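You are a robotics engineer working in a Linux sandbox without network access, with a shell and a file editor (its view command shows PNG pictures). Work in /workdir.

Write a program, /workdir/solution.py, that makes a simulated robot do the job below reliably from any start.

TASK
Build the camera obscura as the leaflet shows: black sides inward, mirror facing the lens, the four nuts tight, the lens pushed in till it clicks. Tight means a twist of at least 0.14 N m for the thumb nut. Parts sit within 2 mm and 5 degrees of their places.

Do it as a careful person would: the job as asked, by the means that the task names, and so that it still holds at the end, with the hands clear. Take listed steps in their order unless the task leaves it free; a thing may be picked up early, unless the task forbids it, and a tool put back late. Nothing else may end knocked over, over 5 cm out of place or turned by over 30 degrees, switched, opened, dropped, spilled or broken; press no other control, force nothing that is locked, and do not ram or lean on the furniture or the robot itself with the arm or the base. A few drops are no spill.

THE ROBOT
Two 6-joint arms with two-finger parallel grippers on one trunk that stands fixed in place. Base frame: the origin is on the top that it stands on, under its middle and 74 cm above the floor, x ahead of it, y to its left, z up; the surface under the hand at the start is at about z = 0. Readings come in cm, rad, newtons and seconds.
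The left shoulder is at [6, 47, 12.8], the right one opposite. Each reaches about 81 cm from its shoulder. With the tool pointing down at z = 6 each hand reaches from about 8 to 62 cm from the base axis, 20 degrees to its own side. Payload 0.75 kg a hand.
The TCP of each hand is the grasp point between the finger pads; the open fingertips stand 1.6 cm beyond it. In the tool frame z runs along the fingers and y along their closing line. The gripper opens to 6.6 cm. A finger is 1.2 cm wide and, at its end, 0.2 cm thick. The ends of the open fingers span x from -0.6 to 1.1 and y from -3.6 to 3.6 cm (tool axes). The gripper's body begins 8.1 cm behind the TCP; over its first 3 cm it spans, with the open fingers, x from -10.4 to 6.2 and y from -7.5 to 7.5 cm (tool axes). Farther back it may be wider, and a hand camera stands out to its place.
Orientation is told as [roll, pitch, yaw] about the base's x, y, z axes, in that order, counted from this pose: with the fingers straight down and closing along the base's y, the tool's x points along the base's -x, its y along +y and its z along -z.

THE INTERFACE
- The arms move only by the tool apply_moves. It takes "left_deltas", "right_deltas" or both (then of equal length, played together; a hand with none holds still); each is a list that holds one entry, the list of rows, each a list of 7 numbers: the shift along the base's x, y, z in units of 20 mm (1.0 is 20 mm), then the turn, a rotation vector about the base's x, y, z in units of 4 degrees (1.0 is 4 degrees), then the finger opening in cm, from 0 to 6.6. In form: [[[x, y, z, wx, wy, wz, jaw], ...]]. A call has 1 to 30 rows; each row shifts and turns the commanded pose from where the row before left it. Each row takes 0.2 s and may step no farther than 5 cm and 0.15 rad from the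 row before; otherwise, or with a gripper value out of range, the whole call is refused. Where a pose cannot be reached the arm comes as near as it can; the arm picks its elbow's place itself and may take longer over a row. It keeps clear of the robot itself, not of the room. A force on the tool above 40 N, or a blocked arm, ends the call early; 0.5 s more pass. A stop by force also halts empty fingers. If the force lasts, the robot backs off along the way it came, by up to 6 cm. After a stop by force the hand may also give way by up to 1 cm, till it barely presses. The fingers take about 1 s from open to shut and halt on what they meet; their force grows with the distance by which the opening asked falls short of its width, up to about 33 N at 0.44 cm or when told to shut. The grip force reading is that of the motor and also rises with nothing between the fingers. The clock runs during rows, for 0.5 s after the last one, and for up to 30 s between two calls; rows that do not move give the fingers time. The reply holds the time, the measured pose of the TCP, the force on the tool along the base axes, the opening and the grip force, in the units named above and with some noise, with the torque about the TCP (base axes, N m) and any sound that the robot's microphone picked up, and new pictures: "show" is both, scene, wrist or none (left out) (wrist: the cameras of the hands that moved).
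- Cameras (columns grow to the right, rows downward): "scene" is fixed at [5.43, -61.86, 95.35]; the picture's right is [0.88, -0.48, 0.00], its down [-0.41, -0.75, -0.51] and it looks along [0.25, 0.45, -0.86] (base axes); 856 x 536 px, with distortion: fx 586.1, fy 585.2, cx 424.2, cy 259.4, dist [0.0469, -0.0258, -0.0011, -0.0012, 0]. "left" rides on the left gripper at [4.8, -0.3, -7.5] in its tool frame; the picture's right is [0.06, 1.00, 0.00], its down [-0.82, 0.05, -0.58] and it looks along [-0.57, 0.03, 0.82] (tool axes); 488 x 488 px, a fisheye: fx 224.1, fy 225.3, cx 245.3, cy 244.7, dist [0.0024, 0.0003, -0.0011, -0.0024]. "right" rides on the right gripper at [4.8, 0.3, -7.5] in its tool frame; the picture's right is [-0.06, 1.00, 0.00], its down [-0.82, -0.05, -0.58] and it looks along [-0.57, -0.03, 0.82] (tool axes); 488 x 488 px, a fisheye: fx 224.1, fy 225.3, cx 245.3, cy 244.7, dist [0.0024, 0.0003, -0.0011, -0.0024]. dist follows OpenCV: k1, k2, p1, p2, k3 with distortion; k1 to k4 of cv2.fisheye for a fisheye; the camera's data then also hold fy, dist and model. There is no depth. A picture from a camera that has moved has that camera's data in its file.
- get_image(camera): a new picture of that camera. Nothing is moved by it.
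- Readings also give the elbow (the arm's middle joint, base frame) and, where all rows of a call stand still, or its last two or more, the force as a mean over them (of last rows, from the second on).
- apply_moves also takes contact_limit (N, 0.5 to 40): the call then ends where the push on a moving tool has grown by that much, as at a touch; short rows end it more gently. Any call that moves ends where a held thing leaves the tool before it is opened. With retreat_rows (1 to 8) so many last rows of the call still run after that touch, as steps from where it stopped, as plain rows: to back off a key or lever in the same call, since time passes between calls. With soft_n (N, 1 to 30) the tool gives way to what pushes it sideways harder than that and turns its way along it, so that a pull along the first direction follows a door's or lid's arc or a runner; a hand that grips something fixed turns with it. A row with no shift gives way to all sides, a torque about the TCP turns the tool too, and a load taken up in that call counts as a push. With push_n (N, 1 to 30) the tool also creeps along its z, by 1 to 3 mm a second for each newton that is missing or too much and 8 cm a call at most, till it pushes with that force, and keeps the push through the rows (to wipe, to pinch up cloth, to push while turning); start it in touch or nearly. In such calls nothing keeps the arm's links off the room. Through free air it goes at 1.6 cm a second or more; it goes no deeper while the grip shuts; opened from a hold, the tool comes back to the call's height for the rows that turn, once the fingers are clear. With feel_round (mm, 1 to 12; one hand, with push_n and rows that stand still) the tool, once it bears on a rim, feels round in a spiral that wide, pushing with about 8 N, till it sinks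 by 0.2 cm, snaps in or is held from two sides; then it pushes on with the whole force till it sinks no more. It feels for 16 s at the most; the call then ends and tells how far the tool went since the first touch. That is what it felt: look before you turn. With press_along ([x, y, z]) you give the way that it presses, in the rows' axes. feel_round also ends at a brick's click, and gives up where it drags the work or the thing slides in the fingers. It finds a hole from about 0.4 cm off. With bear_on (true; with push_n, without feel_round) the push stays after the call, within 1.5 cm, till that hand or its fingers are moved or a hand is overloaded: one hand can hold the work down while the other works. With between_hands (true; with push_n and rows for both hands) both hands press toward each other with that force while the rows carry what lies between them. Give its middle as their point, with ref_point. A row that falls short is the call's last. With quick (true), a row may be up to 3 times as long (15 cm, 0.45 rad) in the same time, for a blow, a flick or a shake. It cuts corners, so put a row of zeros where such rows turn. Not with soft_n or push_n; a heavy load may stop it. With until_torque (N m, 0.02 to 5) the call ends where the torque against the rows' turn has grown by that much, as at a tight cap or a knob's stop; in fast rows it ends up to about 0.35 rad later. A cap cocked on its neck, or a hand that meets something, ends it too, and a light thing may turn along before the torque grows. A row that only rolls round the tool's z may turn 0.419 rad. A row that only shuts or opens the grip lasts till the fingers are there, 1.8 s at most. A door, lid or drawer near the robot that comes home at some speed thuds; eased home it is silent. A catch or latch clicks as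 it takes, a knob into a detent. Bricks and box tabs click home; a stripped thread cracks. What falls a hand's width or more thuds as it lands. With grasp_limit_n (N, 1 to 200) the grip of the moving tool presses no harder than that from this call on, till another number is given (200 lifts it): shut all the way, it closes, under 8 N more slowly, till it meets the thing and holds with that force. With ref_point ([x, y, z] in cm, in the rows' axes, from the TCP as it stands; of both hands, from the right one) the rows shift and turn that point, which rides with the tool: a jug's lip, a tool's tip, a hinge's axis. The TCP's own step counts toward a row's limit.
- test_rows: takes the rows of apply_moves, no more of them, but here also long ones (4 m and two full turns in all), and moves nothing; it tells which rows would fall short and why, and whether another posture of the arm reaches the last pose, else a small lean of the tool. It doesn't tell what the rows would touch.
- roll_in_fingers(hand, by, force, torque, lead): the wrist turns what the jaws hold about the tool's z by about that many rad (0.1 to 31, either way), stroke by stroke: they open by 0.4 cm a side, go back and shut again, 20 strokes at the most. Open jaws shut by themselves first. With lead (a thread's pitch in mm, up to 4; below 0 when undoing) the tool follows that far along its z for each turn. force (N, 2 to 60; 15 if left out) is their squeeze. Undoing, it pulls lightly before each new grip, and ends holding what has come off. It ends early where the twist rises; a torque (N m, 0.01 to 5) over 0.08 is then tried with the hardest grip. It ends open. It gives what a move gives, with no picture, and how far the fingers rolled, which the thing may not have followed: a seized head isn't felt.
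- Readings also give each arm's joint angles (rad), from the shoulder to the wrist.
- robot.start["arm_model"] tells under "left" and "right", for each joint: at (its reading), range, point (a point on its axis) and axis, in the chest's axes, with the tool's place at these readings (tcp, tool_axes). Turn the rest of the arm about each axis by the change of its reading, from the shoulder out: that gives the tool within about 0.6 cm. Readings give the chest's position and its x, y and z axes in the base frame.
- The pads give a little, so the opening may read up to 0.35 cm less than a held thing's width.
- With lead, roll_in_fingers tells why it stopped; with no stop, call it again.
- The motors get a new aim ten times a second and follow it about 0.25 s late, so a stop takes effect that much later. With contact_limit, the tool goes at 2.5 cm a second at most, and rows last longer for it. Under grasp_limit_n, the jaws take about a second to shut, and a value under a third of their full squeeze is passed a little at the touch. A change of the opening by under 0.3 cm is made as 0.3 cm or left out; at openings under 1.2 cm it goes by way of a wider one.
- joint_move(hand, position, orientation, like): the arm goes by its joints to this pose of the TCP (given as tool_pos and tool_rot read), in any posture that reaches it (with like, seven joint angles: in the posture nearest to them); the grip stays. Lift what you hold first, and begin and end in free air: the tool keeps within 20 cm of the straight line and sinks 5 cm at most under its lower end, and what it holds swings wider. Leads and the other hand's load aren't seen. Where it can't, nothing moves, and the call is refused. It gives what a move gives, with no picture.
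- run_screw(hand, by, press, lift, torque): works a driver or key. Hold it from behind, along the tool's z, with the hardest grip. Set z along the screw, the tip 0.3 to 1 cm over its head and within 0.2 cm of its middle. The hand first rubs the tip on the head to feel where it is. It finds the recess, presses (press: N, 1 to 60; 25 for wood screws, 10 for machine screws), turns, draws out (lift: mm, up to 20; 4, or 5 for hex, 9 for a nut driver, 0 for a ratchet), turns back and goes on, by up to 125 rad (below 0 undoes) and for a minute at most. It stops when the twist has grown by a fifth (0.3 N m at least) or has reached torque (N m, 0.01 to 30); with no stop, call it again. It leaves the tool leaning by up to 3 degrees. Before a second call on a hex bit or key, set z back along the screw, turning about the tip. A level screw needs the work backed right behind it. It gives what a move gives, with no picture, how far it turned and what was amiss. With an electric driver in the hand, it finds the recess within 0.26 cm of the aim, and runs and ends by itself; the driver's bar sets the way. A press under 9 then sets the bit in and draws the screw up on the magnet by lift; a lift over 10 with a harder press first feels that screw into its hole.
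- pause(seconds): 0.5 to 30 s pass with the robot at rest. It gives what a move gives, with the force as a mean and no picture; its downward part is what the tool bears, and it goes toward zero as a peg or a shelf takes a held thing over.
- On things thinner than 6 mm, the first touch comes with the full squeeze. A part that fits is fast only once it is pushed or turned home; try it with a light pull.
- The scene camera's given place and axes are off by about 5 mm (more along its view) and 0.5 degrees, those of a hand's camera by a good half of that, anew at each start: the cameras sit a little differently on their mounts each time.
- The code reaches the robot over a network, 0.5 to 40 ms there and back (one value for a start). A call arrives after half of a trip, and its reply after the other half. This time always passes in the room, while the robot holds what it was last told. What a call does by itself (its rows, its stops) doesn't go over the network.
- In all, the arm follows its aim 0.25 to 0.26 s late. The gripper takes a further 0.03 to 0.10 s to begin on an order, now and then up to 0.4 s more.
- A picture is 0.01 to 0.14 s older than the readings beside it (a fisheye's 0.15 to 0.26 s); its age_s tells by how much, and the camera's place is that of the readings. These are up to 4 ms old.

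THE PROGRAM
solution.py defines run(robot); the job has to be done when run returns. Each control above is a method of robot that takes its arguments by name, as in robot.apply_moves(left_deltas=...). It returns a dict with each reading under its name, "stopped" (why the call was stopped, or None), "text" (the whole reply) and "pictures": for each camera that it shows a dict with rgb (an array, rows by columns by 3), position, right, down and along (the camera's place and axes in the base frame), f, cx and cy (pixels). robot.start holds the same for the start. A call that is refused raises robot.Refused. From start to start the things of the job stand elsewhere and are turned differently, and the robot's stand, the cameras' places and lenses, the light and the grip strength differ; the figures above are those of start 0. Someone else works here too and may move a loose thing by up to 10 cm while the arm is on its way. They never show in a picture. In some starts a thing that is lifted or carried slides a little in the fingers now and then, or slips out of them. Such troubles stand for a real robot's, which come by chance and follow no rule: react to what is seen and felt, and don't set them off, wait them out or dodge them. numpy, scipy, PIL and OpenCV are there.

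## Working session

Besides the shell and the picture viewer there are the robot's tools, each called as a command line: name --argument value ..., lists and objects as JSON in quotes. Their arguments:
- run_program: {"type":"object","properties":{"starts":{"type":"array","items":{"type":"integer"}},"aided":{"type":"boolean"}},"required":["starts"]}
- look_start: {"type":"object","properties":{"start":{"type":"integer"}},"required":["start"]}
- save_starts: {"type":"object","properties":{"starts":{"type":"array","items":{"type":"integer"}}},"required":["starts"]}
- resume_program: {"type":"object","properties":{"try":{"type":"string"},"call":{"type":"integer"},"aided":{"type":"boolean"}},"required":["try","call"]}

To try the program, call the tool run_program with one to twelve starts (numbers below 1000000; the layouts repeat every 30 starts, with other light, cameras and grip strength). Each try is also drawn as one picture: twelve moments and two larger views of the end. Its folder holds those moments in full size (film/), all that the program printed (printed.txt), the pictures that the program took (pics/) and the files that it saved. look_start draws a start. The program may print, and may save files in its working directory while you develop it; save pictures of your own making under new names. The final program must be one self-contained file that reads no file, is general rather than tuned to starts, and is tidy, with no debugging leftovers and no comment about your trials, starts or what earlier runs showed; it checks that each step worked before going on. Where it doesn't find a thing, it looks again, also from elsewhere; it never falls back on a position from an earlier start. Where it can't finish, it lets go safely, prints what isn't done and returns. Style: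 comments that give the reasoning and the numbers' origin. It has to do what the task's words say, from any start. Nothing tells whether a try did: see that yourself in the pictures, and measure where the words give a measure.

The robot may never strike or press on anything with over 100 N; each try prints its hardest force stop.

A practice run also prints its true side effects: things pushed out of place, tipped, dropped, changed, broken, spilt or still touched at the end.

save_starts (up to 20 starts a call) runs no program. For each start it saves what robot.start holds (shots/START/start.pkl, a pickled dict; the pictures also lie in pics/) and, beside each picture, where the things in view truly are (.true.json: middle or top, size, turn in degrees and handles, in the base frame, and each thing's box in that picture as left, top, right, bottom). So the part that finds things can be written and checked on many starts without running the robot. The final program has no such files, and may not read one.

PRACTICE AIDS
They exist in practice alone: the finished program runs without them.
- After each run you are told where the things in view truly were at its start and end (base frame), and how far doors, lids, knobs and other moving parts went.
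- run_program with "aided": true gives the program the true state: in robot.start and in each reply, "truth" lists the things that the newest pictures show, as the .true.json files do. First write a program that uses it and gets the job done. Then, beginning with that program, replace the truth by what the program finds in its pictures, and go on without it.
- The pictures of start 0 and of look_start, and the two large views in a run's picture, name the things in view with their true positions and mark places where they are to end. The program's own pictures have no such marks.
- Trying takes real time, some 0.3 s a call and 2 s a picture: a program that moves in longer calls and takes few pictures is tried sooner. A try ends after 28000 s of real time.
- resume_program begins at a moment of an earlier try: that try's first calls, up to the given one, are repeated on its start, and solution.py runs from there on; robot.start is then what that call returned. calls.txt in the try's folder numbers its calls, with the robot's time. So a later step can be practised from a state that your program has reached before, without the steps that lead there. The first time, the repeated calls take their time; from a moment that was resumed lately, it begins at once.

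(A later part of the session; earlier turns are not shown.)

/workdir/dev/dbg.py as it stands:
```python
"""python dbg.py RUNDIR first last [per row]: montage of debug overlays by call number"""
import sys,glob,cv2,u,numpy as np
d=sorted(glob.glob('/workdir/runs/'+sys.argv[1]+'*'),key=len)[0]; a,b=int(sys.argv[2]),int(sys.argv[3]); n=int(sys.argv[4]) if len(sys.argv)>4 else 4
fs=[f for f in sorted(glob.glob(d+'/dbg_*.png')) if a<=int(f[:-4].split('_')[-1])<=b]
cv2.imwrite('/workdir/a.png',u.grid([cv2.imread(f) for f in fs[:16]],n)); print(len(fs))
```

```bash
cd /workdir; cat src/h_plan.py src/g_survey.py
```

```text
from g_survey import *

# ---------------------------------------------------------------- grasps and seats

PADS = (0, 0, 1)  # the point of the tool that is brought to a part
LEANS = (0, 15, -15, 30, -30, 45, -45, 60, -60)  # about the closing line, which keeps the pads flat on a part's faces


def pinch(x, y, z, yaw=0, lean=0):
    """The tool in a part's frame, its pads round x, y and its fingertips down to z. At yaw 0 they close along y."""
    tool = flat(x, y, yaw * DEG) @ DOWN @ about(1, lean * DEG) @ shift(z=-1)
    return shift(z=z - at(tool, [(-.23, 0, TIP), (.76, 0, TIP)])[:, 2].min()) @ tool


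class Handling:
    """How a kind of part is taken: its width there, the opening to come with, how far it rises to get free, and its grasps.

    places lists x, y, z, yaw and a cost; each also counts with the hand turned half round, and at each lean. Those of
    makeshifts, and the leans that suit a fallen part, serve only to lay it elsewhere. twins are the turns that leave it the same.
    spare is how much wider than the part the fingers open to leave it.
    """

    def __init__(self, width, opening, rise, places, twins=(EYE,), makeshifts=(), spare=1.3):
        def grasps(places, leans):
            return [(pinch(x, y, z, yaw + half, lean), cost) for x, y, z, yaw, cost in places for half in halves for lean in leans]

        self.width, self.opening, self.rise, self.loose, self.twins = width, opening, rise, min(width + spare, OPEN), twins
        halves = (0,) if any(np.allclose(twin, about(2, np.pi)) for twin in twins) else (0, 180)
        self.grasps, self.makeshifts = grasps(places, LEANS), grasps(places, (90, -90, 50, -50)) + grasps(makeshifts, LEANS)


def turns(axis, step):
    return [about(axis, angle * DEG) for angle in range(0, 360, step)]


END_FOR_END = frame((0, 0, 8), turn(np.pi * unit(np.array([1, 1, 0]))))  # of a post, which swaps its two grooves
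HANDLING = {
    "mirror block": Handling(5.4, OPEN, 2, [(1, 0, 1.6, 0, 0)], makeshifts=[(0, 0, .15, 90, 2)]),
    "post": Handling(2.2, 4, 2, [(0, 0, z, yaw, cost) for yaw in (0, 90) for z, cost in ((2.5, 0), (5.4, .6))], (EYE, END_FOR_END),
                     [(0, 0, 5.4, yaw, 1) for yaw in (45, 135)]),
    "side panel": Handling(.4, 2.4, 2.5, [(0, 0, 3.5, 0, 0), (0, 0, 5.2, 0, .4)]),
    "end panel": Handling(.4, 2.4, 2.5, [(0, 0, 3.5, 0, 0), (0, 0, 5.2, 0, .4)]),
    "lens board": Handling(.4, 2.4, 2.5, [(0, 0, 6, 0, 0)]),
    "top plate": Handling(1.8, 3.6, 2, [(KNOB, 0, 1.15, yaw, 0) for yaw in range(0, 180, 30)]),
    "nut": Handling(2, 3.8, 2, [(0, 0, .2, 0, 0)], turns(2, 30)),
    "screen": Handling(5.8, OPEN, 2, [(0, 0, .65, 0, 0)], turns(2, 90)),
    "hood": Handling(.27, 2.2, 2, [(-3.46, 0, 3.1, 90, 0), (-1.3, 3.46, 3, 0, .3), (-1.3, -3.46, 3, 0, .3)], spare=2.9),
    "lens": Handling(3.7, 5.4, 3, [(-1.7, 0, -.7, 0, 0)], turns(0, 15))}


class Gate:
    """A rim on the way into a seat: the part's height when it rests on it, and how the part is held to pass it.

    ways are the shifts and turns of the part in which the opening is sought, each of the size of a stroke, and corner is
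    the point of it that has to pass.
    """

    def __init__(self, level, ways, pose=EYE, corner=(0, 0, 0)):
        self.level, self.ways, self.pose, self.corner = level, np.array(ways), pose, np.array(corner)

    def reversed(self):
        """The same gate for a part that goes in the other end first."""
        half, signs = about(2, np.pi), np.array([-1, -1, 1])
        return Gate(self.level, self.ways * np.tile(signs, 2), half @ self.pose @ half, self.corner * signs)


STROKE = .5  # the soft joints follow about half of such a quick stroke
X, Y, Z, _, _, YAW = STROKE * np.eye(6)


def grooves(half, tilt):
    """A panel goes in askew: one corner first and only half into its groove, then, pushed along, the other one.

    So each corner has to find its groove in one direction only.
    """
    askew, drop = about(1, tilt * DEG), half * np.sin(tilt * DEG)
    return [Gate(PANEL_HEIGHT + drop, [Y, X / 3], shift(-.12) @ askew, (half, 0, 0)),
            Gate(PANEL_HEIGHT - drop, [(Y - YAW / half) / 2, X / 3], shift(.15) @ askew, (-half, 0, 0))]


class Seat:
    """Where a part belongs on the base, the gates by which it comes in, and how far it is left to drop at the end."""

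    def __init__(self, name, T, gates, out=(0, 0, 1), drop=0.):
        self.name, self.frames, self.gates, self.drop = name, [T @ twin for twin in HANDLING[name].twins], gates, drop
        self.out, self.depth = np.array(out, float), gates[0].level


TOP = POCKET + 8  # of the posts and panels
DECK = TOP + .8  # of the top plate
ROD_STEP = 10.3  # a rod is thinner above this height
ASKEW = about(1, -2.5 * DEG) @ about(0, 2 * DEG)
# The leaflet's steps in their order; the seats of one step may be filled in any order.
STEPS = [
    [Seat("mirror block", shift(WINDOW, 0, FLOOR), [Gate(.4, [X, Y, YAW / 15])])],
    [Seat("post", flat(*place, yaw * DEG, POCKET), [Gate(ROD_TOP - POCKET, [X, Y]), Gate(ROD_STEP - POCKET, [X, Y])], drop=FLOOR - POCKET)
     for place, yaw in zip(RODS, (180, 90, 0, -90))],
    [Seat("side panel", flat(0, y, yaw * DEG, FLOOR), grooves(6.55, 3.5)) for y, yaw in ((-4.3, 0), (4.3, 180))],
    [Seat("end panel", flat(7.2, 0, 90 * DEG, FLOOR), grooves(3.65, 5.5))],
    [Seat("lens board", flat(-7.2, 0, -90 * DEG, FLOOR), grooves(3.65, 5.5))],
    [Seat("top plate", shift(z=TOP), [  # askew, so that it meets the rods one by one
        *[Gate(ROD_TOP - TOP + rise, [X, Y, YAW / 20], ASKEW) for rise in (.46, -.16)], Gate(ROD_STEP - TOP, [X, Y, YAW / 20])])],
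    [Seat("nut", shift(*place, DECK), [Gate(ROD_TOP - DECK, [X, Y])]) for place in RODS],
    [Seat("screen", shift(WINDOW, 0, DECK), [Gate(.52, [X, Y, YAW / 15])])],
    [Seat("hood", shift(WINDOW, 0, DECK), [Gate(level, [X, Y, YAW / 15]) for level in (1.4, .52)])],
    [Seat("lens", shift(-8.4, 0, FLOOR + BORE), [Gate(1.18, [Y, Z])], out=(-1, 0, 0))]]


FOOTHOLDS = [(7.1, 0), (-3.9, 3.1), (-3.9, -3.1), (4.4, 4.7), (4.4, -4.7)]  # bare spots on the top plate, by the hood and the nuts
RELAY = 2.5  # what it costs to put a part down on the way; an easy carry costs 0, a poor one about 5


class Goal:
    """A frame for a part, and the way out from there till it is free: in a seat, or in some pose on the table."""

    def __init__(self, T, away, seat=None, kind=None):
        self.T, self.away, self.seat, self.kind = T, np.array(away, float), seat, kind


Carry = collections.namedtuple("Carry", "cost arm grasp start goal", defaults=[np.inf] + [None] * 4)


def awkwardness(bend, lean, seat):
    """Of an elbow bent so little, and of fingers at this angle to the way in. A seat needs a steadier arm than the table."""
    if seat is None:
        return (np.maximum(0, 50 * DEG - bend) / (15 * DEG)) ** 2 + (lean / (55 * DEG)) ** 2 + np.where(lean > 65 * DEG, np.inf, 0)
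    # A nut is run down by rolling the hand, so the fingers have to stand along its axis.
    slant = np.where(lean > (.05 if seat.name == "nut" else 80 * DEG), np.inf, (lean / (30 * DEG)) ** 2)
    return (np.maximum(0, 60 * DEG - bend) / (11 * DEG)) ** 2 + slant


def rough_costs(arm, frames, tool, away, seat=None):
    """About how awkward it is to have the tool so in each of these frames and to move it away, judged by the wrist's distance alone."""
    wrists = frames[:, :3, :3] @ at(tool, (0, 0, -HAND)) + frames[:, :3, 3] - arm.shoulder
    far, upper = np.maximum(norm(wrists), norm(wrists + away)), np.hypot(ELBOW_OUT, UPPER_ARM)
    bend = np.arccos(np.clip((far ** 2 - upper ** 2 - FOREARM ** 2) / (2 * upper * FOREARM), -1, 1))
    lean = np.arccos(np.clip(-(frames[:, :3, :3] @ tool[:3, 2] * unit(np.asarray(away, float))).sum(1), -1, 1))
    return awkwardness(bend, lean, seat) + np.where((bend < 18 * DEG) | (bend > 150 * DEG), np.inf, 0)


def rough_goal_costs(arm, grasp, goals):
    return rough_costs(arm, np.array([goal.T for goal in goals]), grasp, np.array([goal.away for goal in goals]), goals[0].seat)


def cheapest(*choices):
    return min(choices, key=lambda choice: choice[0])


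class Planner(Surveyor):
    grudges = collections.Counter()  # what a failure has added to the cost of an arm's grasp

    def goals(self, seats):
        return [Goal(self.base.T @ T, self.base.T[:3, :3] @ seat.out * (seat.depth + 1), seat) for seat in seats for T in seat.frames]

    def on_base(self, T):
        return (np.abs(at(inv(self.base.T), T[:3, 3])[:2]) < BASE.high[:2]).all()

    def starts(self, part, T):
        """The frames in which the part can be taken from T. From the base it has to rise clear of the rods."""
        handling = HANDLING[part.name]
        rise = max(handling.rise, self.on_base(T) * (ROD_TOP + 1 - lowest(Thing(part.shape, T))))
        return [Goal(T @ twin, (0, 0, rise)) for twin in handling.twins]

    def stretch(self, arm, grasp, goal):
        """How awkward it is to have the part at that goal, and to move it away."""
        tool = goal.T @ grasp
        lean = np.arccos(np.clip(-tool[:3, 2] @ unit(goal.away), -1, 1))
        if awkwardness(np.pi, lean, goal.seat) == np.inf:
            return np.inf
        near, far = arm.angles(tool), arm.angles(shift(*goal.away) @ tool)
        if max(strain(near), strain(far)) == np.inf or abs(near[5] - far[5]) > 1:
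            return np.inf
        twisted = (max(0, abs(near[3]) - .9) / .5) ** 2 + (abs(near[5]) > 2.8)
        return float(awkwardness(min(near[2], far[2]) - STRAIGHT, lean, goal.seat)) + twisted

    def tightness(self, arm, tool, gap, part, goal):
        """What it costs to have the hand there, by how near it comes to things. The part lies at that goal."""
        fingers, palm = hand_parts(tool, gap)
        palm.shape = ROLLING_PALM if goal.seat and part.name == "nut" else PALM
        upper, fore = arm_parts(arm, arm.angles(tool))
        others = [thing for thing in self.things if thing is not part] + self.fixed
        loose = [thing for thing in others if thing not in self.built and thing.name != "stand"]
        room = min(clearance([palm, fore], others + [Thing(part.shape, goal.T)], min(2, lowest(palm))), clearance([palm], [upper], 2),
                   clearance([fingers], loose, 2) + .3, 6 * clearance([fingers], others, .4), 12 * lowest(fingers))
        return (2 - room) ** 2 if room > .6 else np.inf

    def easiest(self, part, arm, grasp, goals, gap):
        """The cost of the best of these goals, with the room for the hand, and that goal."""
        best, rough = (np.inf, None), rough_goal_costs(arm, grasp, goals)
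        for k in rough.argsort():
            if rough[k] >= best[0] - .2:
                break
            cost = self.stretch(arm, grasp, goals[k])
            if cost < best[0] - .2:
                best = cheapest(best, (cost + self.tightness(arm, goals[k].T @ grasp, gap, part, goals[k]), goals[k]))
        return best

    def plan(self, part, T, goals, grasps=None):
        """The easiest way to carry the part from T to one of the goals."""
        handling, starts, best = HANDLING[part.name], self.starts(part, T), Carry()
        holds = [(cost + self.grudges[arm, grasp.tobytes()], arm, grasp) for arm in self.arms for grasp, cost in grasps or handling.grasps]
        choices = [(cost + rough_goal_costs(arm, grasp, starts).min() + rough_goal_costs(arm, grasp, goals).min(), cost, arm, grasp)
                   for cost, arm, grasp in holds]
        for least, cost, arm, grasp in sorted(choices, key=lambda choice: choice[0]):
            if least >= best.cost - .2:
                break
            taking, start = self.easiest(part, arm, grasp, starts, handling.opening)
            placing, goal = self.easiest(part, arm, grasp, goals, handling.loose) if start else (np.inf, None)
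            best = cheapest(best, Carry(cost + taking + placing, arm, grasp, start, goal))
        return best

    def holds(self, part, goals, gap, grasps=None):
        """Each arm and grasp that can have the part at one of these goals, with its cost."""
        found = [(arm, grasp, cost + self.easiest(part, arm, grasp, goals, gap)[0])
                 for arm in self.arms for grasp, cost in grasps or HANDLING[part.name].grasps]
        return [hold for hold in found if hold[2] < np.inf]

    def spots(self, part, kind, firsts, lasts, obstacles):
        """Frames on the table for the part in the pose of that kind, each with about what it costs to come with one of the
        first holds and to go on with one of the last. The fingers need room round it, and the palm at a height of 11 cm."""
        places = np.stack(np.meshgrid(np.arange(-2., 50, 2), np.arange(-50., 51, 2), 0.), -1).reshape(-1, 3)
        low, middle, high = [np.min([thing.shape.distance(at(inv(thing.T), places + [0, 0, z])) for thing in obstacles], 0) for z in (.7, 5, 11)]
        spare = np.minimum(low, middle) - norm(at(kind.rest, part.shape.skin)[:, :2]).max()
        costs = np.repeat(((np.maximum(0, 7 - spare) / 4) ** 2 + (np.maximum(0, 12 - high) / 2) ** 2)[spare > 2.5], 12)
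        spots = np.tile([about(2, yaw) @ kind.rest for yaw in np.arange(12) * np.pi / 6], (len(costs) // 12, 1, 1))
        spots[:, :3, 3] += np.repeat(places[spare > 2.5], 12, 0)
        twins = HANDLING[part.name].twins
        for holds, twins in ((firsts, [EYE]), (lasts, twins[::len(twins) // 12 + 1])):
            upright = [(arm, twin @ grasp, cost) for arm, grasp, cost in holds for twin in twins if (kind.rest @ twin @ grasp)[2, 2] < -.4]
            costs = costs + np.min([costs + np.inf] + [cost + rough_costs(arm, spots, tool, (0, 0, 2)) for arm, tool, cost in upright], 0)
        return spots, costs

    def upright_spots(self, part, holds):
        """The easiest free spots on which to stand the part upright with one of these holds."""
        kind = KINDS[part.name]
        spots, costs = self.spots(part, kind, holds, holds, [thing for thing in self.things + self.fixed if thing is not part])
        return [Goal(spot, (0, 0, HANDLING[part.name].rise), kind=kind) for spot in spots[costs.argsort()[:200]]]

    def relay(self, part, goals, keep_off=(), onward=None):
        """The easiest first carry to a free spot from which the part gets to a goal, with the cost of both carries.
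        onward are the grasps for the second carry, if not the usual ones."""
        handling, best = HANDLING[part.name], Carry()
        obstacles = [thing for thing in self.things + self.fixed if thing is not part] + list(keep_off)
        kinds = [kind for kind in dict.fromkeys((KINDS[part.name], part.kind, *TIPPED[part.name][:1])) if not kind.stand]
        lasts = self.holds(part, goals, handling.loose, onward) if kinds else []
        for grasps in (handling.grasps, handling.makeshifts) if lasts else ():
            firsts = [] if best.arm else self.holds(part, self.starts(part, part.T), handling.opening, grasps)
            for kind in kinds if firsts else ():
                spots, costs = self.spots(part, kind, firsts, lasts, obstacles)
                for number in range(50):
                    if len(costs) and costs.min() < best.cost - RELAY - .3 and (number < 8 or not best.arm):
                        spot = spots[costs.argmin()]
                        costs[norm(spots[:, :2, 3] - spot[:2, 3]) < 3] = np.inf
                        first = self.plan(part, part.T, [Goal(spot, (0, 0, handling.rise), kind=kind)], grasps)
                        second = self.plan(part, spot, goals, onward) if first.arm else first
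                        best = cheapest(best, first._replace(cost=first.cost + RELAY + second.cost))
        return best

    def righting(self, part):
        """For a fallen part that has to be put down twice on its way: a carry that stands it up, or lays it where it can be stood up."""
        handling = HANDLING[part.name]
        grasps = [(grasp, cost) for grasp, cost in handling.grasps + handling.makeshifts  # those that point down in both poses
                  if max((part.T @ handling.twins @ grasp)[:, 2, 2].min(), grasp[2, 2]) < -.55]
        goals = self.upright_spots(part, [(arm, *grasp) for arm in self.arms for grasp in grasps])
        carry = self.plan(part, part.T, goals, grasps) if grasps and goals else Carry()
        return self.relay(part, goals, onward=grasps) if grasps and goals and not carry.arm else carry

    def footholds(self, arm):
        """Poses in which this hand can press on the top plate with shut fingers, clear of the other one; the easiest first."""
        choices, found = [], []
        for spot, yaw, lean, tilt in itertools.product(FOOTHOLDS, range(0, 360, 30), (0, 15, -15, 30, -30, 45, -45), (0, 15, -15)):
            tool = self.base.T @ flat(*spot, yaw * DEG, DECK) @ DOWN @ about(1, lean * DEG) @ about(0, tilt * DEG) @ shift(z=-TIP)
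            choices.append((strain(arm.angles(shift(z=3) @ tool)) + (lean ** 2 + tilt ** 2) / 400, tool))
        near = [thing for thing in self.things if thing.name not in ("top plate", "base")]
        for cost, tool in sorted(choices, key=lambda choice: choice[0]):
            blades, palm = hand_parts(tool, 0)
            if cost < np.inf and len(found) < 3 and arm.angles(tool) is not None and clearance([blades], near, .6) >= .6:
                if clearance([palm, arm_parts(arm, arm.angles(tool))[1]], near + self.robot_parts(arm), 2) >= 2:
                    found.append(tool)
        return found

    def next_carry(self, seats):
        """The part to take next for one of these seats, and how: the easiest pair of the pairing that is easiest as a whole."""
        parts = [part for part in self.parts(seats[0].name) if part not in self.built]
        carries = {(part, seat): self.plan(part, part.T, self.goals([seat])) for part in parts for seat in seats}
        dearest = 50 if parts[0].kind.stand is STAND else RELAY + 2  # a panel cannot be put down on the way
        pairing = min((list(zip(parts, order)) for order in itertools.permutations(seats)),
                      key=lambda pairs: sum(min(carries[pair].cost, dearest) for pair in pairs))
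        for part, seat in sorted(pairing, key=lambda pair: carries[pair].cost):
            carry = carries[part, seat]
            if carry.cost > RELAY + 1.5:
                carry = cheapest(carry, self.relay(part, self.goals(seats)))
            if not carry.arm and part.kind in TIPPED[part.name]:
                carry = self.righting(part)
            if carry.arm:
                return part, carry
        raise Stuck("there is no way to bring the " + seats[0].name + " to its seat")
from f_rig import *

# ---------------------------------------------------------------- the survey

# Where the left hand looks from at first (the right one mirrors it): x, y, z, then yaw and two leans in degrees.
# All lie above the parts and short of the leaflet. The turns vary widely so that each joint's error shows.
SWEEP = [(4, 22, 24, -20, 0, 0), (17, 11, 24, -110, 0, 10), (26, -1, 24, -60, -20, 0), (35, 5, 24, 20, -10, 18),
         (33, 14, 21, -120, 10, -15), (41, 25, 24, -80, 0, -15), (28, 26, 27, -20, -10, 10), (16, 24, 24, 30, 5, -10),
         (24, 35, 24, -15, -5, 0), (36, 41, 23, -60, -10, -10), (31, 54, 25, 30, 10, 5)]
FAR = [(55, 27), (52, 52)]  # looked at once the leaflet's place is known


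class Surveyor(Rig):
    def sweep_views(self, extra):
        """One hand sweeps outward while the other sweeps inward."""
        def posture(arm, x, y, z, yaw, pitch, roll):
            return arm.angles(flat(x, arm.side * y, arm.side * (yaw + extra) * DEG, z) @ DOWN @ about(1, pitch * DEG) @ about(0, arm.side * roll * DEG))

        self.park(self.right)
        views = []
        for places in zip(SWEEP, SWEEP[::-1]):
            self.follow({arm: self.sweep(arm, [arm.q, posture(arm, *place)]) for arm, place in zip(self.arms, places)}, still=2, show="wrist")
            views += [self.view(arm) for arm in self.arms]
        return views

    def find_base(self):
        """Finds the base and the leaflet, and with the base a first calibration of the arms. Gives all views taken."""
        def sight(views):
            return {view: seen for view in views for seen in [sight_base(view)] if seen is not None}

        for extra in (0, 35):
            views = self.sweep_views(extra)
            for arm in self.arms:
                centre_camera(arm, [view for view in views if view.arm is arm])
            sightings = sight(views)
            if sightings:
                break
        else:
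            raise Stuck("the base is nowhere to be seen")
        self.base = calibrate(views, sightings)
        self.things = [self.base, *self.find_furnishings(views)]
        for arm in (self.right, self.left):
            self.park(self.other(arm))
            for roll in np.array([130, 60, -60, -130, 0]) * DEG * np.sign(arm.q[5]):
                if sum(view.arm is arm for view in sightings) < 6:
                    more = self.look_at(arm, at(self.base.T, (0, 0, 2)), 28, roll)
                    views += more
                    sightings.update(sight(more))
            for x, y in FAR:
                views += self.look_at(arm, np.array([x, arm.side * y, 0]), 30)
        self.base = calibrate(views, sightings)
        self.things = [self.base, *self.find_furnishings(views)]
        return views

    def find_furnishings(self, views):
        """The leaflet, and the table's corner with the crock."""
        search = Search(views, [self.base])
        (_, middle), (_, half) = search.table
        return Thing(LEAFLET, search.guesses(PRINT, (53, 0), (18, 40), 1)[0][1], "leaflet"), Thing(CORNER, shift(y=middle + half + 2), "crock")

    def parts(self, name=None):
        return [thing for thing in self.things if isinstance(thing, Part) and name in (None, thing.name)]

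    def missing(self, names):
        return [KINDS[name] for name in names for _ in range(KINDS[name].count - len(self.parts(name)))]

    def seek(self, views, calibrate=False):
        """Finds the parts that are missing. What the views leave unexplained is looked at again, from nearer and from other
        sides, and after each round of looks a poorer likeness will do."""
        lacking, looks, visited, self.floor = None, 0, [], ROD_TOP
        while lacking != []:
            search = Search(views, self.things)
            tipped = not calibrate or lacking is not None
            found = [part for family in FAMILIES for part in search.find(self.missing(family), tipped, .55 - .05 * looks)]
            self.things = search.known
            lacking = self.missing(KINDS)
            if calibrate:
                loose = {part: part.kind.play for part in self.parts()}
                adjust(views, loose, [thing for thing in self.things if thing not in loose], (4, 3, 2, 1.5), calibrate=True)
            print("seek", looks, len(views), "missing", [kind.name[:6] for kind in lacking], [(p.name, p.middle.round(), p.marks) for p in found if looks])  # dev
            if lacking and not found:  # otherwise the better calibration may be enough
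                if looks == 4:
                    raise Stuck("not found: " + ", ".join(kind.name for kind in lacking))
                looks += 1
                for point in search.riddles(lacking, self.fixed, visited):
                    views = views + self.look_round(point, 22, np.array([-90, 10]) + 40 * looks)
                    visited.append(point)
        self.floor = 0

    def look_round(self, point, distance, rolls):
        """Views of that point from the nearer hand."""
        arm = self.left if point[1] > 0 else self.right
        self.park(self.other(arm))
        return [view for roll in rolls for view in self.look_at(arm, point, distance, roll * DEG)]
```

```bash
cd /workdir; cat src/b_arm.py; grep -n "PALM\|MAST\|POLE\|ARM_FOOT\|def hand_parts\|def arm_parts" -A0 src/c_shapes.py; sed -n '/^def hand_parts/,/^def clearance/p' src/c_shapes.py; sed -n '/^PALM/,/^def hand_parts/p' src/c_shapes.py; grep -n "stop:" runs/063_start67/log.txt | head -3; grep -n "stop:" runs/063_start76/log.txt | head -3;  grep -n "stop:" runs/063_start62/log.txt | head -3
```

```text
from a_geo import *

# ---------------------------------------------------------------- arms

DOWN = about(1, np.pi)  # the tool's axes where its orientation reads zero
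OPEN = 6.6
# Link lengths and joint ranges as in robot.start["arm_model"], without its locked third joint.
ELBOW_OUT, UPPER_ARM, FOREARM, HAND = 5.95, 30., 30., 19.98
LOW = np.array([-3.05, -1.81, .03, -3.05, -1.83, -3.05])
HIGH = np.array([3.05, 1.22, 3.10, 3.05, 2.15, 3.05])
PLAY = np.array([3, 10.3, 7.5, 2.5, 3, 3.5]) * 1e-3  # the joints' usual dead zones, either way; each arm learns its own
STIFFNESS = np.array([170, 170, 420, 55, 90, 20])  # the N m with which a joint pushes for each rad that it lags its aim
# The true tool differs from the read one by an offset of each joint, a sag of five joints per
# N m of weight, a shift and tilt of the shoulder, and a shift and turn of the tool. These are
# the expected sizes of those 22 numbers; their values are measured anew with the cameras.
ERROR_SIZE = np.r_[np.array([1, 1.2, 1.5, 3, 3, 3, .1, .3, .8, .8, .8]) * DEG,
                   .6, .3, .6, .3 * DEG, .3 * DEG, .15, .1, .3, [.25 * DEG] * 3]


def links(q):
    """Frames of the upper arm, forearm and tool, seen from the shoulder."""
    upper = about(2, q[0]) @ about(1, q[1])
    fore = upper @ shift(ELBOW_OUT, 0, UPPER_ARM) @ about(1, q[2])
    wrist = fore @ shift(z=FOREARM) @ about(2, q[3]) @ about(1, q[4]) @ about(2, q[5])
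    return upper, fore, wrist @ shift(z=HAND)


def joint_angles(T):
    """The elbow-up inverse of links(); None beyond reach."""
    wrist = T[:3, 3] - HAND * T[:3, 2]
    upper, kink = np.hypot(ELBOW_OUT, UPPER_ARM), np.arctan2(ELBOW_OUT, UPPER_ARM)
    cosine = (wrist @ wrist - upper ** 2 - FOREARM ** 2) / (2 * upper * FOREARM)
    if abs(cosine) >= 1:
        return None
    bend, waist = np.arccos(cosine), np.arctan2(wrist[1], wrist[0])
    pitch = (np.arctan2(np.hypot(*wrist[:2]), wrist[2]) - kink
             - np.arctan2(FOREARM * np.sin(bend), upper + FOREARM * cosine))
    M = (about(2, waist) @ about(1, pitch + bend + kink)).T @ T
    return np.array([waist, pitch, bend + kink, np.arctan2(M[1, 2], M[0, 2]),
                     np.arccos(np.clip(M[2, 2], -1, 1)), np.arctan2(M[2, 1], -M[2, 0])])


def weight_torques(q):
    """About what the links' weight (some 0.8 kg each) twists the joints with, in N m."""
    upper, fore, tool = links(q)
    elbow, wrist = fore[:3, 3], at(fore, (0, 0, FOREARM))
    middles = np.array([.7 * elbow, (elbow + wrist) / 2, at(tool, (-1, 0, 8 - HAND))])
    hinges = [(0, 0 * elbow, upper[:3, 1]), (1, elbow, fore[:3, 1]), (2, wrist, fore[:3, 2]),
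              (2, wrist, (fore @ about(2, q[3]))[:3, 1]), (2, wrist, tool[:3, 2])]
    levers = [((middles[first:] - point).sum(0), axis) for first, point, axis in hinges]
    return .08 * np.array([lever[0] * axis[1] - lever[1] * axis[0] for lever, axis in levers])


def droop(q):
    """How far below its command a joint hangs, friction aside. An arm's aim is where its joints would rest without friction."""
    return np.array([0, 4 + 2.8 * weight_torques(q)[0], 6.5, 0, 0, 0]) * 1e-3


class Arm:
    """One arm: its readings, what they truly mean, and where its motors are aimed."""

    def __init__(self, name, start):
        self.name, self.side = name, 1 if name == "left" else -1
        self.shoulder = np.add(start["chest position"], start["arm_model"][name]["point"][1])
        self.error = np.zeros(len(ERROR_SIZE))
        self.note(start)
        self.aim, self.jaw, self.load = self.q, OPEN, None
        self.play, self.heading = PLAY.copy(), np.zeros(6)
        picture = start["pictures"][name]
        axes = np.stack([picture[key] for key in ("right", "down", "along")], 1)
        self.mount = twist(untwist(inv(self.as_read(self.q)) @ frame(picture["position"], axes)))

    def note(self, reply):
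        axes = Rotation.from_euler("xyz", reply[self.name + "_tool_rot"]).as_matrix()
        q = joint_angles(frame(reply[self.name + "_tool_pos"] - self.shoulder, axes) @ DOWN)
        self.q, self.gap = self.q if q is None else q, reply[self.name + "_finger_gap"]

    def stick(self, q):
        """How far each motor's aim has to lead its joint before friction lets go; at the shoulder this grows with the load."""
        return self.play + np.array([0, 1.55e-3 * abs(weight_torques(q)[0]), 0, 0, 0, 0])

    def as_read(self, q):
        return shift(*self.shoulder) @ links(q)[2]

    def stand(self, error):
        return frame(self.shoulder + error[11:14], turn([*error[14:16], 0]))

    def pose(self, q=None, error=None):
        """Where the tool truly is at these readings."""
        q, error = self.q if q is None else q, self.error if error is None else error
        bent = q + error[:6] + np.r_[0, error[6:11] * weight_torques(q)]
        return self.stand(error) @ links(bent)[2] @ twist(error[16:])

    def angles(self, T):
        """The readings at which the tool is truly at T; None beyond reach."""
        q = joint_angles(inv(self.stand(self.error)) @ T @ inv(twist(self.error[16:])))
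        if q is None:
            return None
        q = q - self.error[:6]
        return q - np.r_[0, self.error[6:11] * weight_torques(q)]

    def bearing(self, q, point, force):
        """The aim with which that point of the tool, kept in this posture by what it touches, pushes with this force."""
        levers = np.array([at(self.pose(q + step), point) - at(self.pose(q), point) for step in 1e-5 * np.eye(6)]) / 1e-3
        return q + levers @ force / STIFFNESS + np.clip(levers @ force / .3, -1, 1) * self.stick(q)

    def rows(self, aims):
        """Rows for apply_moves that take the motors' aim through these joint angles, 5 cm and 0.15 rad a row at most."""
        poses, rows = [self.as_read(q) for q in (self.aim, *aims)], []
        for step in map(offset, poses, poses[1:]):
            pieces = int(max(norm(step[:3]) / 4.9, norm(step[3:]) / .147)) + 1
            rows += [[*(step / pieces / np.repeat([2, 4 * DEG], 3)).tolist(), self.jaw]] * pieces
        return rows
199:PALM = Shape(box(3.6, 7.5, (-12.5, -8.1), ANY), box((-10.4, 6.2), 2.7, (-14.5, -8.1), ANY),
--
201:ROLLING_PALM = Shape(Rod((0, 0), 10.8, -14.5, -8.1, ANY), box(5, 5, (-24, -12), ANY))
--
203:ARM_FOOT = Shape(Rod((0, 0), 11.3, 0, 2, ANY), Rod((0, 0), 7.5, 2, 16, ANY), box((-17, 0), 5, (0, 8), ANY))
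204:MAST = Shape(Rod((0, 0), 4.9, 0, 4.5, ANY), Rod((0, 0), 4.2, 4.5, 6.5, ANY), Rod((0, 0), 3.1, 6.5, 12.5, ANY))
205:POLE = Shape(Prism(corners((-2, 1.5), 1.7), 10, 60, ANY, top=corners((-19, -15.5), 1.7)))  # leans back from the mast
--
224:def hand_parts(tool, gap):
225:    return [Thing(finger_shape(round(gap, 1)), tool, "fingers"), Thing(PALM, tool, "palm")]
--
228:def arm_parts(arm, q):
def hand_parts(tool, gap):
    return [Thing(finger_shape(round(gap, 1)), tool, "fingers"), Thing(PALM, tool, "palm")]


def arm_parts(arm, q):
    return [Thing(shape, shift(*arm.shoulder) @ T, "arm") for shape, T in zip(LINKS, links(q))]


def clearance(movers, obstacles, far=4.):
PALM = Shape(box(3.6, 7.5, (-12.5, -8.1), ANY), box((-10.4, 6.2), 2.7, (-14.5, -8.1), ANY),
             box((3.6, 6.2), 1.6, (-8.1, -6.6), ANY), box(5, 5, (-24, -12), ANY))
ROLLING_PALM = Shape(Rod((0, 0), 10.8, -14.5, -8.1, ANY), box(5, 5, (-24, -12), ANY))
LINKS = Shape(box((-3.5, 4), 5.5, (-4, UPPER_ARM + 4), ANY)), Shape(box(4, 4.5, (-4, FOREARM + 3), ANY))
ARM_FOOT = Shape(Rod((0, 0), 11.3, 0, 2, ANY), Rod((0, 0), 7.5, 2, 16, ANY), box((-17, 0), 5, (0, 8), ANY))
MAST = Shape(Rod((0, 0), 4.9, 0, 4.5, ANY), Rod((0, 0), 4.2, 4.5, 6.5, ANY), Rod((0, 0), 3.1, 6.5, 12.5, ANY))
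POLE = Shape(Prism(corners((-2, 1.5), 1.7), 10, 60, ANY, top=corners((-19, -15.5), 1.7)))  # leans back from the mast


def fingers(gap):
    """The two tapered blades, and the thicker roots behind them."""
    blades, roots = [], []
    for side in (1, -1):
        def section(x, y):
            return corners(x, side * (gap / 2 + np.array(y)))
        blades.append(Prism(section((-2.36, 1.94), (.585, 2.73)), -4.3, TIP, BLACK, top=section((-.23, .76), (0, .18))))
        roots.append(Prism(section((-2.5, 3.45), (.2, 2.9)), -8.2, -4.3, ANY, top=section((-2.5, 3.3), (.2, 2.8))))
    return blades, roots


@functools.cache
def finger_shape(gap):
    return Shape(*sum(fingers(gap), []))


def hand_parts(tool, gap):
28:   stop: None ["right hand out of reach, approached as far as the arm can: row 1 (row 1: the arm would meet the robot's body; short by 1.7 cm and 0.035 rad)"]
29:   stop: None ["right hand out of reach, approached as far as the arm can: row 1 (row 1: the arm would meet the robot's body; short by 1.5 cm and 0.017 rad)"]
30:   stop: None ["right hand out of reach, approached as far as the arm can: row 1 (row 1: the arm would meet the robot's body; short by 1.5 cm and 0.017 rad)"]
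37:   stop: None ["right hand out of reach, approached as far as the arm can: row 3 (row 3: the arm would meet the robot's body; short by 0.9 cm and 0.0 rad)"]
38:   stop: None ["right hand out of reach, approached as far as the arm can: row 1 (row 1: the arm would meet the robot's body; short by 0.9 cm and 0.0 rad)"]
39:   stop: None ["right hand out of reach, approached as far as the arm can: row 1 (row 1: the arm would meet the robot's body; short by 0.9 cm and 0.0 rad)"]
21:   stop: None ["right hand out of reach, approached as far as the arm can: row 2 (row 2: the arm would meet the robot's body; short by 0.6 cm and 0.0 rad)"]
22:   stop: None ["right hand out of reach, approached as far as the arm can: row 1 (row 1: the arm would meet the robot's body; short by 0.8 cm and 0.0 rad)"]
23:   stop: None ["right hand out of reach, approached as far as the arm can: row 1 (row 1: the arm would meet the robot's body; short by 0.6 cm and 0.0 rad)"]
```

```bash
cd /workdir; sed -n 285,410p runs/063_start60/log.txt | grep -v "^   bare" | cut -c1-190
```

```text
   353 load 0.17 mm [0.7 0.1 1.5] deg [ 0. -0. -0.]
   354    hover h 8.19 [ 0.5 -1.1  0.  -0.1 -0.3  0. ]  Fz 1.9 gap 0.29
   355   gate 8.0 feel h 7.30 off mm [ 0.7 -0.  -0. ] deg [-0.5 -0.  -0.2] Fz 0.6 gap 0.29
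   356   gate 7.2 feel h 6.93 off mm [ 0.9  0.7 -0. ] deg [-0.1  0.2 -0.6] Fz 6.2 gap 0.29
   357   gate 7.2 feel h 6.58 off mm [ 0.8 -0.1 -0. ] deg [-0.4  0.6 -1.1] Fz 3.1 gap 0.29
   358 build 0.70 mm [-0.  -0.1  0.1] deg [ 0.  -0.  -0.2]
   358 load 1.07 mm [-7.2 -0.8 -0.2] deg [-0.7  6.   0. ]
side r 34 False  7.30 6.93 6.58 seen 6.58/7.34 h 6.58 #358
   360 build 0.71 mm [0.  0.1 0.1] deg [ 0.  -0.   0.1]
   360 load 0.17 mm [0.7 0.1 1.5] deg [-0.  0. -0.]
   364 build 0.70 mm [ 0.5  0.3 -0.2] deg [ 0.  -0.  -0.1]
   364 load 0.00 mm [0. 0. 0.] deg [-0.  0.  0.]
   365    hover h 8.39 [ 0.2 -0.1  0.  -0.2  0.   0.2]  Fz 1.0 gap 0.29
   366   gate 8.0 feel h 7.66 off mm [ 0.3 -0.5 -0. ] deg [-0.2  0.1  0.3] Fz 5.9 gap 0.29
   367   gate 7.2 feel h 7.18 off mm [ 3.1 -0.8  0. ] deg [-0.6  0.6  0.1] Fz 6.4 gap 0.29
   368    hover h 7.28 [ 3.5 -0.9  0.   0.4 -0.5 -0.2]  Fz 0.0 gap 0.29
   369    hover h 7.36 [ 3.4 -0.8  0.   0.4 -0.6 -0.1]  Fz -4.9 gap 0.29
   370    hover h 7.39 [ 3.4 -0.9  0.   0.3 -0.6 -0.1]  Fz -4.2 gap 0.29
   371    hover h 7.40 [ 3.4 -0.9  0.   0.3 -0.5 -0.1]  Fz 0.7 gap 0.29
   372   gate 7.2 feel h 7.13 off mm [ 4.7 -1.3 -0. ] deg [ 0.6 -0.8 -0.2] Fz 2.7 gap 0.29
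   373    hover h 7.29 [ 3.7 -1.6  0.   0.2 -0.6 -0.2]  Fz -5.7 gap 0.29
   374    hover h 7.33 [ 3.6 -1.6  0.   0.1 -0.6 -0.2]  Fz -5.5 gap 0.29
   375    hover h 7.36 [ 3.2 -1.6  0.   0.1 -0.5 -0.2]  Fz -4.6 gap 0.29
   376    hover h 7.37 [ 3.2 -1.4  0.   0.1 -0.5 -0.1]  Fz -0.9 gap 0.29
   377   gate 7.2 feel h 7.08 off mm [ 4.9 -0.5 -0. ] deg [ 0.3 -0.8 -0.5] Fz 7.5 gap 0.29
side r 19 False  7.66 7.18 7.13 7.08 h 7.08 #377
   379 build 0.69 mm [-0.3 -0.1 -0.2] deg [-0.  -0.  -0.1]
   379 load 1.19 mm [-6.6 -0.8  1.3] deg [-0.9  7.4  0. ]
   382 build 0.69 mm [-0.4  0.2  0.3] deg [-0. -0.  0.]
   382 load 0.00 mm [0. 0. 0.] deg [ 0. -0.  0.]
   383    hover h 8.34 [-0.4 -0.4  0.   0.1 -0.  -0.1]  Fz 2.3 gap 0.29
   384   gate 8.0 feel h 7.38 off mm [ 0.2 -0.8  0. ] deg [-0.   0.3  0.1] Fz 1.4 gap 0.29
   385   gate 7.2 feel h 6.91 off mm [-3.  -0.7 -0. ] deg [-0.2  1.  -0.3] Fz 0.8 gap 0.29
   386   gate 7.2 feel h 6.53 off mm [-0.2 -2.1 -0. ] deg [0.  0.9 0.1] Fz 0.5 gap 0.29
   387 build 0.67 mm [ 0.4 -0.1 -0.2] deg [-0.  -0.   0.1]
   387 load 0.48 mm [-2.4 -0.3  0.9] deg [-0.4  3.   0. ]
side r 21 False  7.38 6.91 6.53 seen 6.64/7.09 h 6.64 #387
   389 build 0.70 mm [0.2 0.  0.2] deg [-0. -0. -0.]
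   389 load 0.24 mm [-1.6 -0.2  0. ] deg [-0.2  1.5 -0. ]
   392 build 0.72 mm [-0.   0.2 -0.4] deg [-0.  -0.  -0.1]
   392 load 0.30 mm [-1.6 -0.2 -0.9] deg [-0.2  1.5  0. ]
   395 build 0.71 mm [ 0.1 -0.   0.1] deg [-0.  -0.   0.1]
   395 load 0.00 mm [ 0. -0.  0.] deg [-0.  0. -0.]
   396    hover h 8.34 [ 0.8  0.7  0.   0.  -0.2 -0.1]  Fz 0.8 gap 0.29
   397   gate 8.0 feel h 7.76 off mm [-0.  -1.2 -0. ] deg [-0.5  0.1 -0.2] Fz 1.5 gap 0.29
   398   gate 8.0 feel h 7.62 off mm [-0.4  2.7 -0. ] deg [ 0.1  0.1 -0.2] Fz 8.6 gap 0.29
   399   gate 7.2 feel h 7.36 off mm [3.1 0.8 0. ] deg [-0.6  0.5 -0.7] Fz 7.8 gap 0.29
   400    hover h 7.67 [ 3.1 -0.8  0.   0.3 -0.1 -0.3]  Fz 1.3 gap 0.29
   401    hover h 7.72 [ 3.  -0.7  0.   0.2 -0.4 -0.3]  Fz -5.3 gap 0.29
   402    hover h 7.84 [ 2.8 -0.5  0.  -0.1 -0.3 -0.2]  Fz -4.0 gap 0.29
   403    hover h 7.82 [ 2.7 -0.   0.   0.1 -0.3 -0.2]  Fz 3.1 gap 0.29
   404   gate 7.2 feel h 7.46 off mm [ 3.2  0.7 -0. ] deg [ 0.3 -0.4 -0.6] Fz 8.9 gap 0.29
   405    hover h 7.91 [ 2.3  1.   0.   0.3 -0.3 -0.2]  Fz 0.6 gap 0.29
   406    hover h 7.93 [ 2.1  0.7  0.   0.2 -0.3 -0.3]  Fz 1.3 gap 0.29
   407    hover h 7.93 [ 2.1  0.7  0.   0.2 -0.3 -0.3]  Fz -1.2 gap 0.29
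   408    hover h 7.92 [ 2.   0.8  0.   0.2 -0.3 -0.3]  Fz 0.3 gap 0.29
   409   gate 7.2 feel h 7.48 off mm [ 2.6 -0.4 -0. ] deg [ 0.1 -0.3 -0.9] Fz 3.3 gap 0.29
side r 7 False  7.76 7.62 7.36 7.46 7.48 h 7.48 #409
   411 build 0.72 mm [-0.2  0.2 -0.1] deg [-0.  -0.  -0.1]
   411 load 0.72 mm [-4.7 -0.6 -0.4] deg [-0.5  4.5  0. ]
   414 build 0.71 mm [-0.1 -0.2 -0.2] deg [-0.  -0.   0.1]
   414 load 0.08 mm [0.  0.  0.7] deg [0. 0. 0.]
   415    hover h 8.42 [ 0.7 -0.1  0.  -0.1 -0.2 -0.3]  Fz 1.8 gap 0.29
   416   gate 8.0 feel h 7.41 off mm [-0.2 -0.8  0. ] deg [-0.9  0.4 -0.1] Fz -0.2 gap 0.29
   417   gate 7.2 feel h 6.88 off mm [ 0.6  0.5 -0. ] deg [-0.8  0.5 -0.1] Fz 3.3 gap 0.29
   418 build 0.70 mm [-0.2 -0.1  0.2] deg [-0.  0.  0.]
   418 load 0.78 mm [-4.  -0.5 -1.3] deg [-0.6  4.5  0. ]
side r 11 False  7.41 6.88 seen 6.74/7.32 h 6.74 #418
   420 build 0.73 mm [0.3 0.2 0.2] deg [-0.   0.  -0.1]
   420 load 0.35 mm [0.9 0.1 1.5] deg [ 0.2 -1.5  0. ]
   424 build 0.71 mm [ 0.3  0.4 -0.2] deg [-0.   0.  -0.1]
   424 load 0.00 mm [0. 0. 0.] deg [ 0. -0. -0.]
   425    hover h 8.36 [ 0.5  0.4  0.  -0.  -0.1 -0.1]  Fz 1.3 gap 0.29
   426   gate 8.0 feel h 7.62 off mm [ 1.2 -0.8 -0. ] deg [-0.4  0.4  0. ] Fz 1.0 gap 0.29
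   427   gate 7.2 feel h 7.20 off mm [ 3.8 -0.6  0. ] deg [-0.9  0.7 -0.1] Fz 7.3 gap 0.29
   428    hover h 7.26 [ 4.2 -0.9  0.   0.2 -0.3 -0.3]  Fz 0.7 gap 0.29
   429    hover h 7.53 [ 2.9  0.6  0.   0.1 -0.4 -0. ]  Fz -5.0 gap 0.29
   430    hover h 7.58 [ 2.9 -0.2  0.   0.1 -0.3 -0. ]  Fz 1.4 gap 0.29
   431    hover h 7.58 [ 2.9 -0.5  0.   0.1 -0.3 -0. ]  Fz -1.0 gap 0.29
   432   gate 7.2 feel h 7.15 off mm [ 4.6 -1.6 -0. ] deg [-0.1 -0.4 -0.3] Fz 6.9 gap 0.29
   433    hover h 7.51 [ 3.1 -0.7  0.   0.1 -0.1  0.3]  Fz -0.5 gap 0.29
   434    hover h 7.50 [ 3.2 -1.4  0.   0.1 -0.2 -0.1]  Fz 2.0 gap 0.29
   435    hover h 7.48 [ 3.2 -1.7  0.   0.1 -0.2 -0.2]  Fz -3.1 gap 0.29
   436    hover h 7.49 [ 3.2 -1.6  0.   0.1 -0.2 -0.1]  Fz -2.8 gap 0.29
   437   gate 7.2 feel h 7.10 off mm [ 4.6 -0.9 -0. ] deg [ 0.1 -0.2 -0. ] Fz 5.2 gap 0.29
side r 0 False  7.62 7.20 7.15 7.10 h 7.10 #437
   439 build 0.71 mm [-0.1 -0.4  0.2] deg [-0. -0. -0.]
   439 load 1.13 mm [-7.1 -0.9  0.2] deg [-0.9  7.4  0. ]
   442 build 0.72 mm [ 0.  -0.2 -0.2] deg [-0. -0. -0.]
   442 load 0.00 mm [-0. -0.  0.] deg [ 0. -0.  0.]
   443    hover h 8.41 [ 0.7 -0.3  0.  -0.4 -0.1  0.3]  Fz 1.0 gap 0.29
   444   gate 8.0 feel h 7.41 off mm [-1.4 -0.5  0. ] deg [-0.9  0.2  0.5] Fz 0.5 gap 0.29
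   445   gate 7.2 feel h 6.88 off mm [-0.9 -0.7 -0. ] deg [-1.1  0.4  0.8] Fz 4.7 gap 0.29
   446 build 0.71 mm [-0.2  0.2 -0.2] deg [0.  0.  0.1]
   446 load 0.28 mm [-1.6 -0.2  0.7] deg [-0.2  1.5 -0. ]
side r 1 False  7.41 6.88 seen 6.95/7.12 h 6.95 #446
   448 build 0.70 mm [0.4 0.  0.5] deg [-0.  0.  0.]
   448 load 0.24 mm [-1.5 -0.2 -0. ] deg [-0.2  1.5  0. ]
   451 build 0.70 mm [-0.3  0.3 -0.1] deg [ 0.   0.  -0.1]
   451 load 0.24 mm [-1.5 -0.2 -0.2] deg [-0.2  1.5 -0. ]
   452    hover h 8.26 [ 0.3 -0.5  0.  -0.  -0.3  0.2]  Fz 1.6 gap 0.29
   453   gate 8.0 feel h 7.81 off mm [ 1.8 -0.5  0. ] deg [-0.1 -0.3  0.1] Fz 3.7 gap 0.29
   454   gate 8.0 feel h 7.59 off mm [2.1 0.2 0. ] deg [-0.3 -0.2 -0.1] Fz 4.6 gap 0.29
   455   gate 7.2 feel h 7.24 off mm [ 5.7 -1.2 -0. ] deg [-1.3 -0.1 -0.1] Fz 2.7 gap 0.29
   456    hover h 7.81 [ 4.5 -1.2  0.  -0.5 -0.4 -0.1]  Fz 0.4 gap 0.29
   457    hover h 7.82 [ 4.5 -1.2  0.  -0.2 -0.5 -0.1]  Fz 3.1 gap 0.29
   458    hover h 7.80 [ 4.6 -1.3  0.  -0.2 -0.5 -0.3]  Fz 3.6 gap 0.29
   459    hover h 7.74 [ 4.7 -1.4  0.  -0.1 -0.5 -0.2]  Fz 3.4 gap 0.29
   460   gate 7.2 feel h 7.27 off mm [ 5.2 -0.7 -0. ] deg [-0.2 -0.9 -0.3] Fz 5.3 gap 0.29
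   461    hover h 7.45 [ 4.3 -1.2  0.  -0.3 -0.8 -0.1]  Fz -0.3 gap 0.29
   462    hover h 7.61 [ 3.8 -1.   0.  -0.2 -0.6  0.2]  Fz -2.0 gap 0.29
   463    hover h 7.62 [ 3.9 -0.8  0.  -0.1 -0.6  0.1]  Fz -2.8 gap 0.29
   464    hover h 7.79 [ 3.6 -0.4  0.  -0.3 -0.4 -0. ]  Fz -4.1 gap 0.29
   465   gate 7.2 feel h 7.25 off mm [ 5.2 -1.  -0. ] deg [-0.5 -0.6 -0.3] Fz 4.7 gap 0.29
side r 11 False  7.81 7.59 7.24 7.27 7.25 h 7.25 #465
   467 build 0.70 mm [ 0.2 -0.5  0.1] deg [ 0.  0. -0.]
   467 load 1.12 mm [-6.9 -0.8  0.1] deg [-0.9  7.4  0. ]
TROUBLE the side panel does not go into its seat #467
TROUBLE a pose is out of reach #467
TROUBLE a pose is out of reach #467
TROUBLE a pose is out of reach #467
TROUBLE a pose is out of reach #467
TROUBLE a pose is out of reach #467
TROUBLE a pose is out of reach #467
TROUBLE a pose is out of reach #467
TROUBLE a pose is out of reach #467
```

```bash
cd /workdir; grep -n "^post\|check\|relay\|take" runs/063_start60/log.txt | cut -c1-200 | head -50; ls runs/063_start60 | head -30; python dev/dbg.py 063_start60 417 418 2
```

```text
9:  take mirror block right cost 0.0 lean 0 
34:  take post left cost 0.4 lean 15 
37:  take post left cost 1.0 lean 15 
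58:post l 15 False  9.60 9.59 9.60 h 9.60 #103
70:post l 13 False  9.61 9.00 8.43 h 8.43 #114
89:post l 10 True  9.05 8.30 seen 8.25/8.25 h 0.39 #132
99:  take post right cost 1.3 lean 15 
122:post r 16 True  9.14 8.34 seen 8.33/8.33 h 0.69 #172
133:  take post left cost 1.4 lean 15 
136:  take post left cost 1.0 lean 15 
160:post l 13 False  9.73 9.75 9.05 8.15 seen 8.19/8.19 h 8.19 #211
176:post l 1 True  8.99 8.02 seen 7.99/7.99 h 0.54 #227
186:  take post left cost 3.2 lean 30 
189:  take post left cost 3.4 lean 30 relay
198:relay post l [40. -6.  4.] #257
199:  take post right cost 0.0 lean 0 
224:post r 1 True  9.24 8.67 8.24 seen 8.19/8.19 h 0.93 #288
241:  take side panel left cost 0.3 lean 0 
271:  take side panel right cost 3.2 lean 30 
calls.txt
dbg_000_25.png
dbg_001_28.png
dbg_002_43.png
dbg_003_44.png
dbg_004_46.png
dbg_005_50.png
dbg_006_56.png
dbg_007_56.png
dbg_008_56.png
dbg_009_56.png
dbg_010_58.png
dbg_011_58.png
dbg_012_58.png
dbg_013_58.png
dbg_014_61.png
dbg_015_61.png
dbg_016_61.png
dbg_017_61.png
dbg_018_65.png
dbg_019_65.png
dbg_020_65.png
dbg_021_65.png
dbg_022_68.png
dbg_023_68.png
dbg_024_68.png
dbg_025_68.png
dbg_026_73.png
dbg_027_77.png
dbg_028_81.png
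4
```

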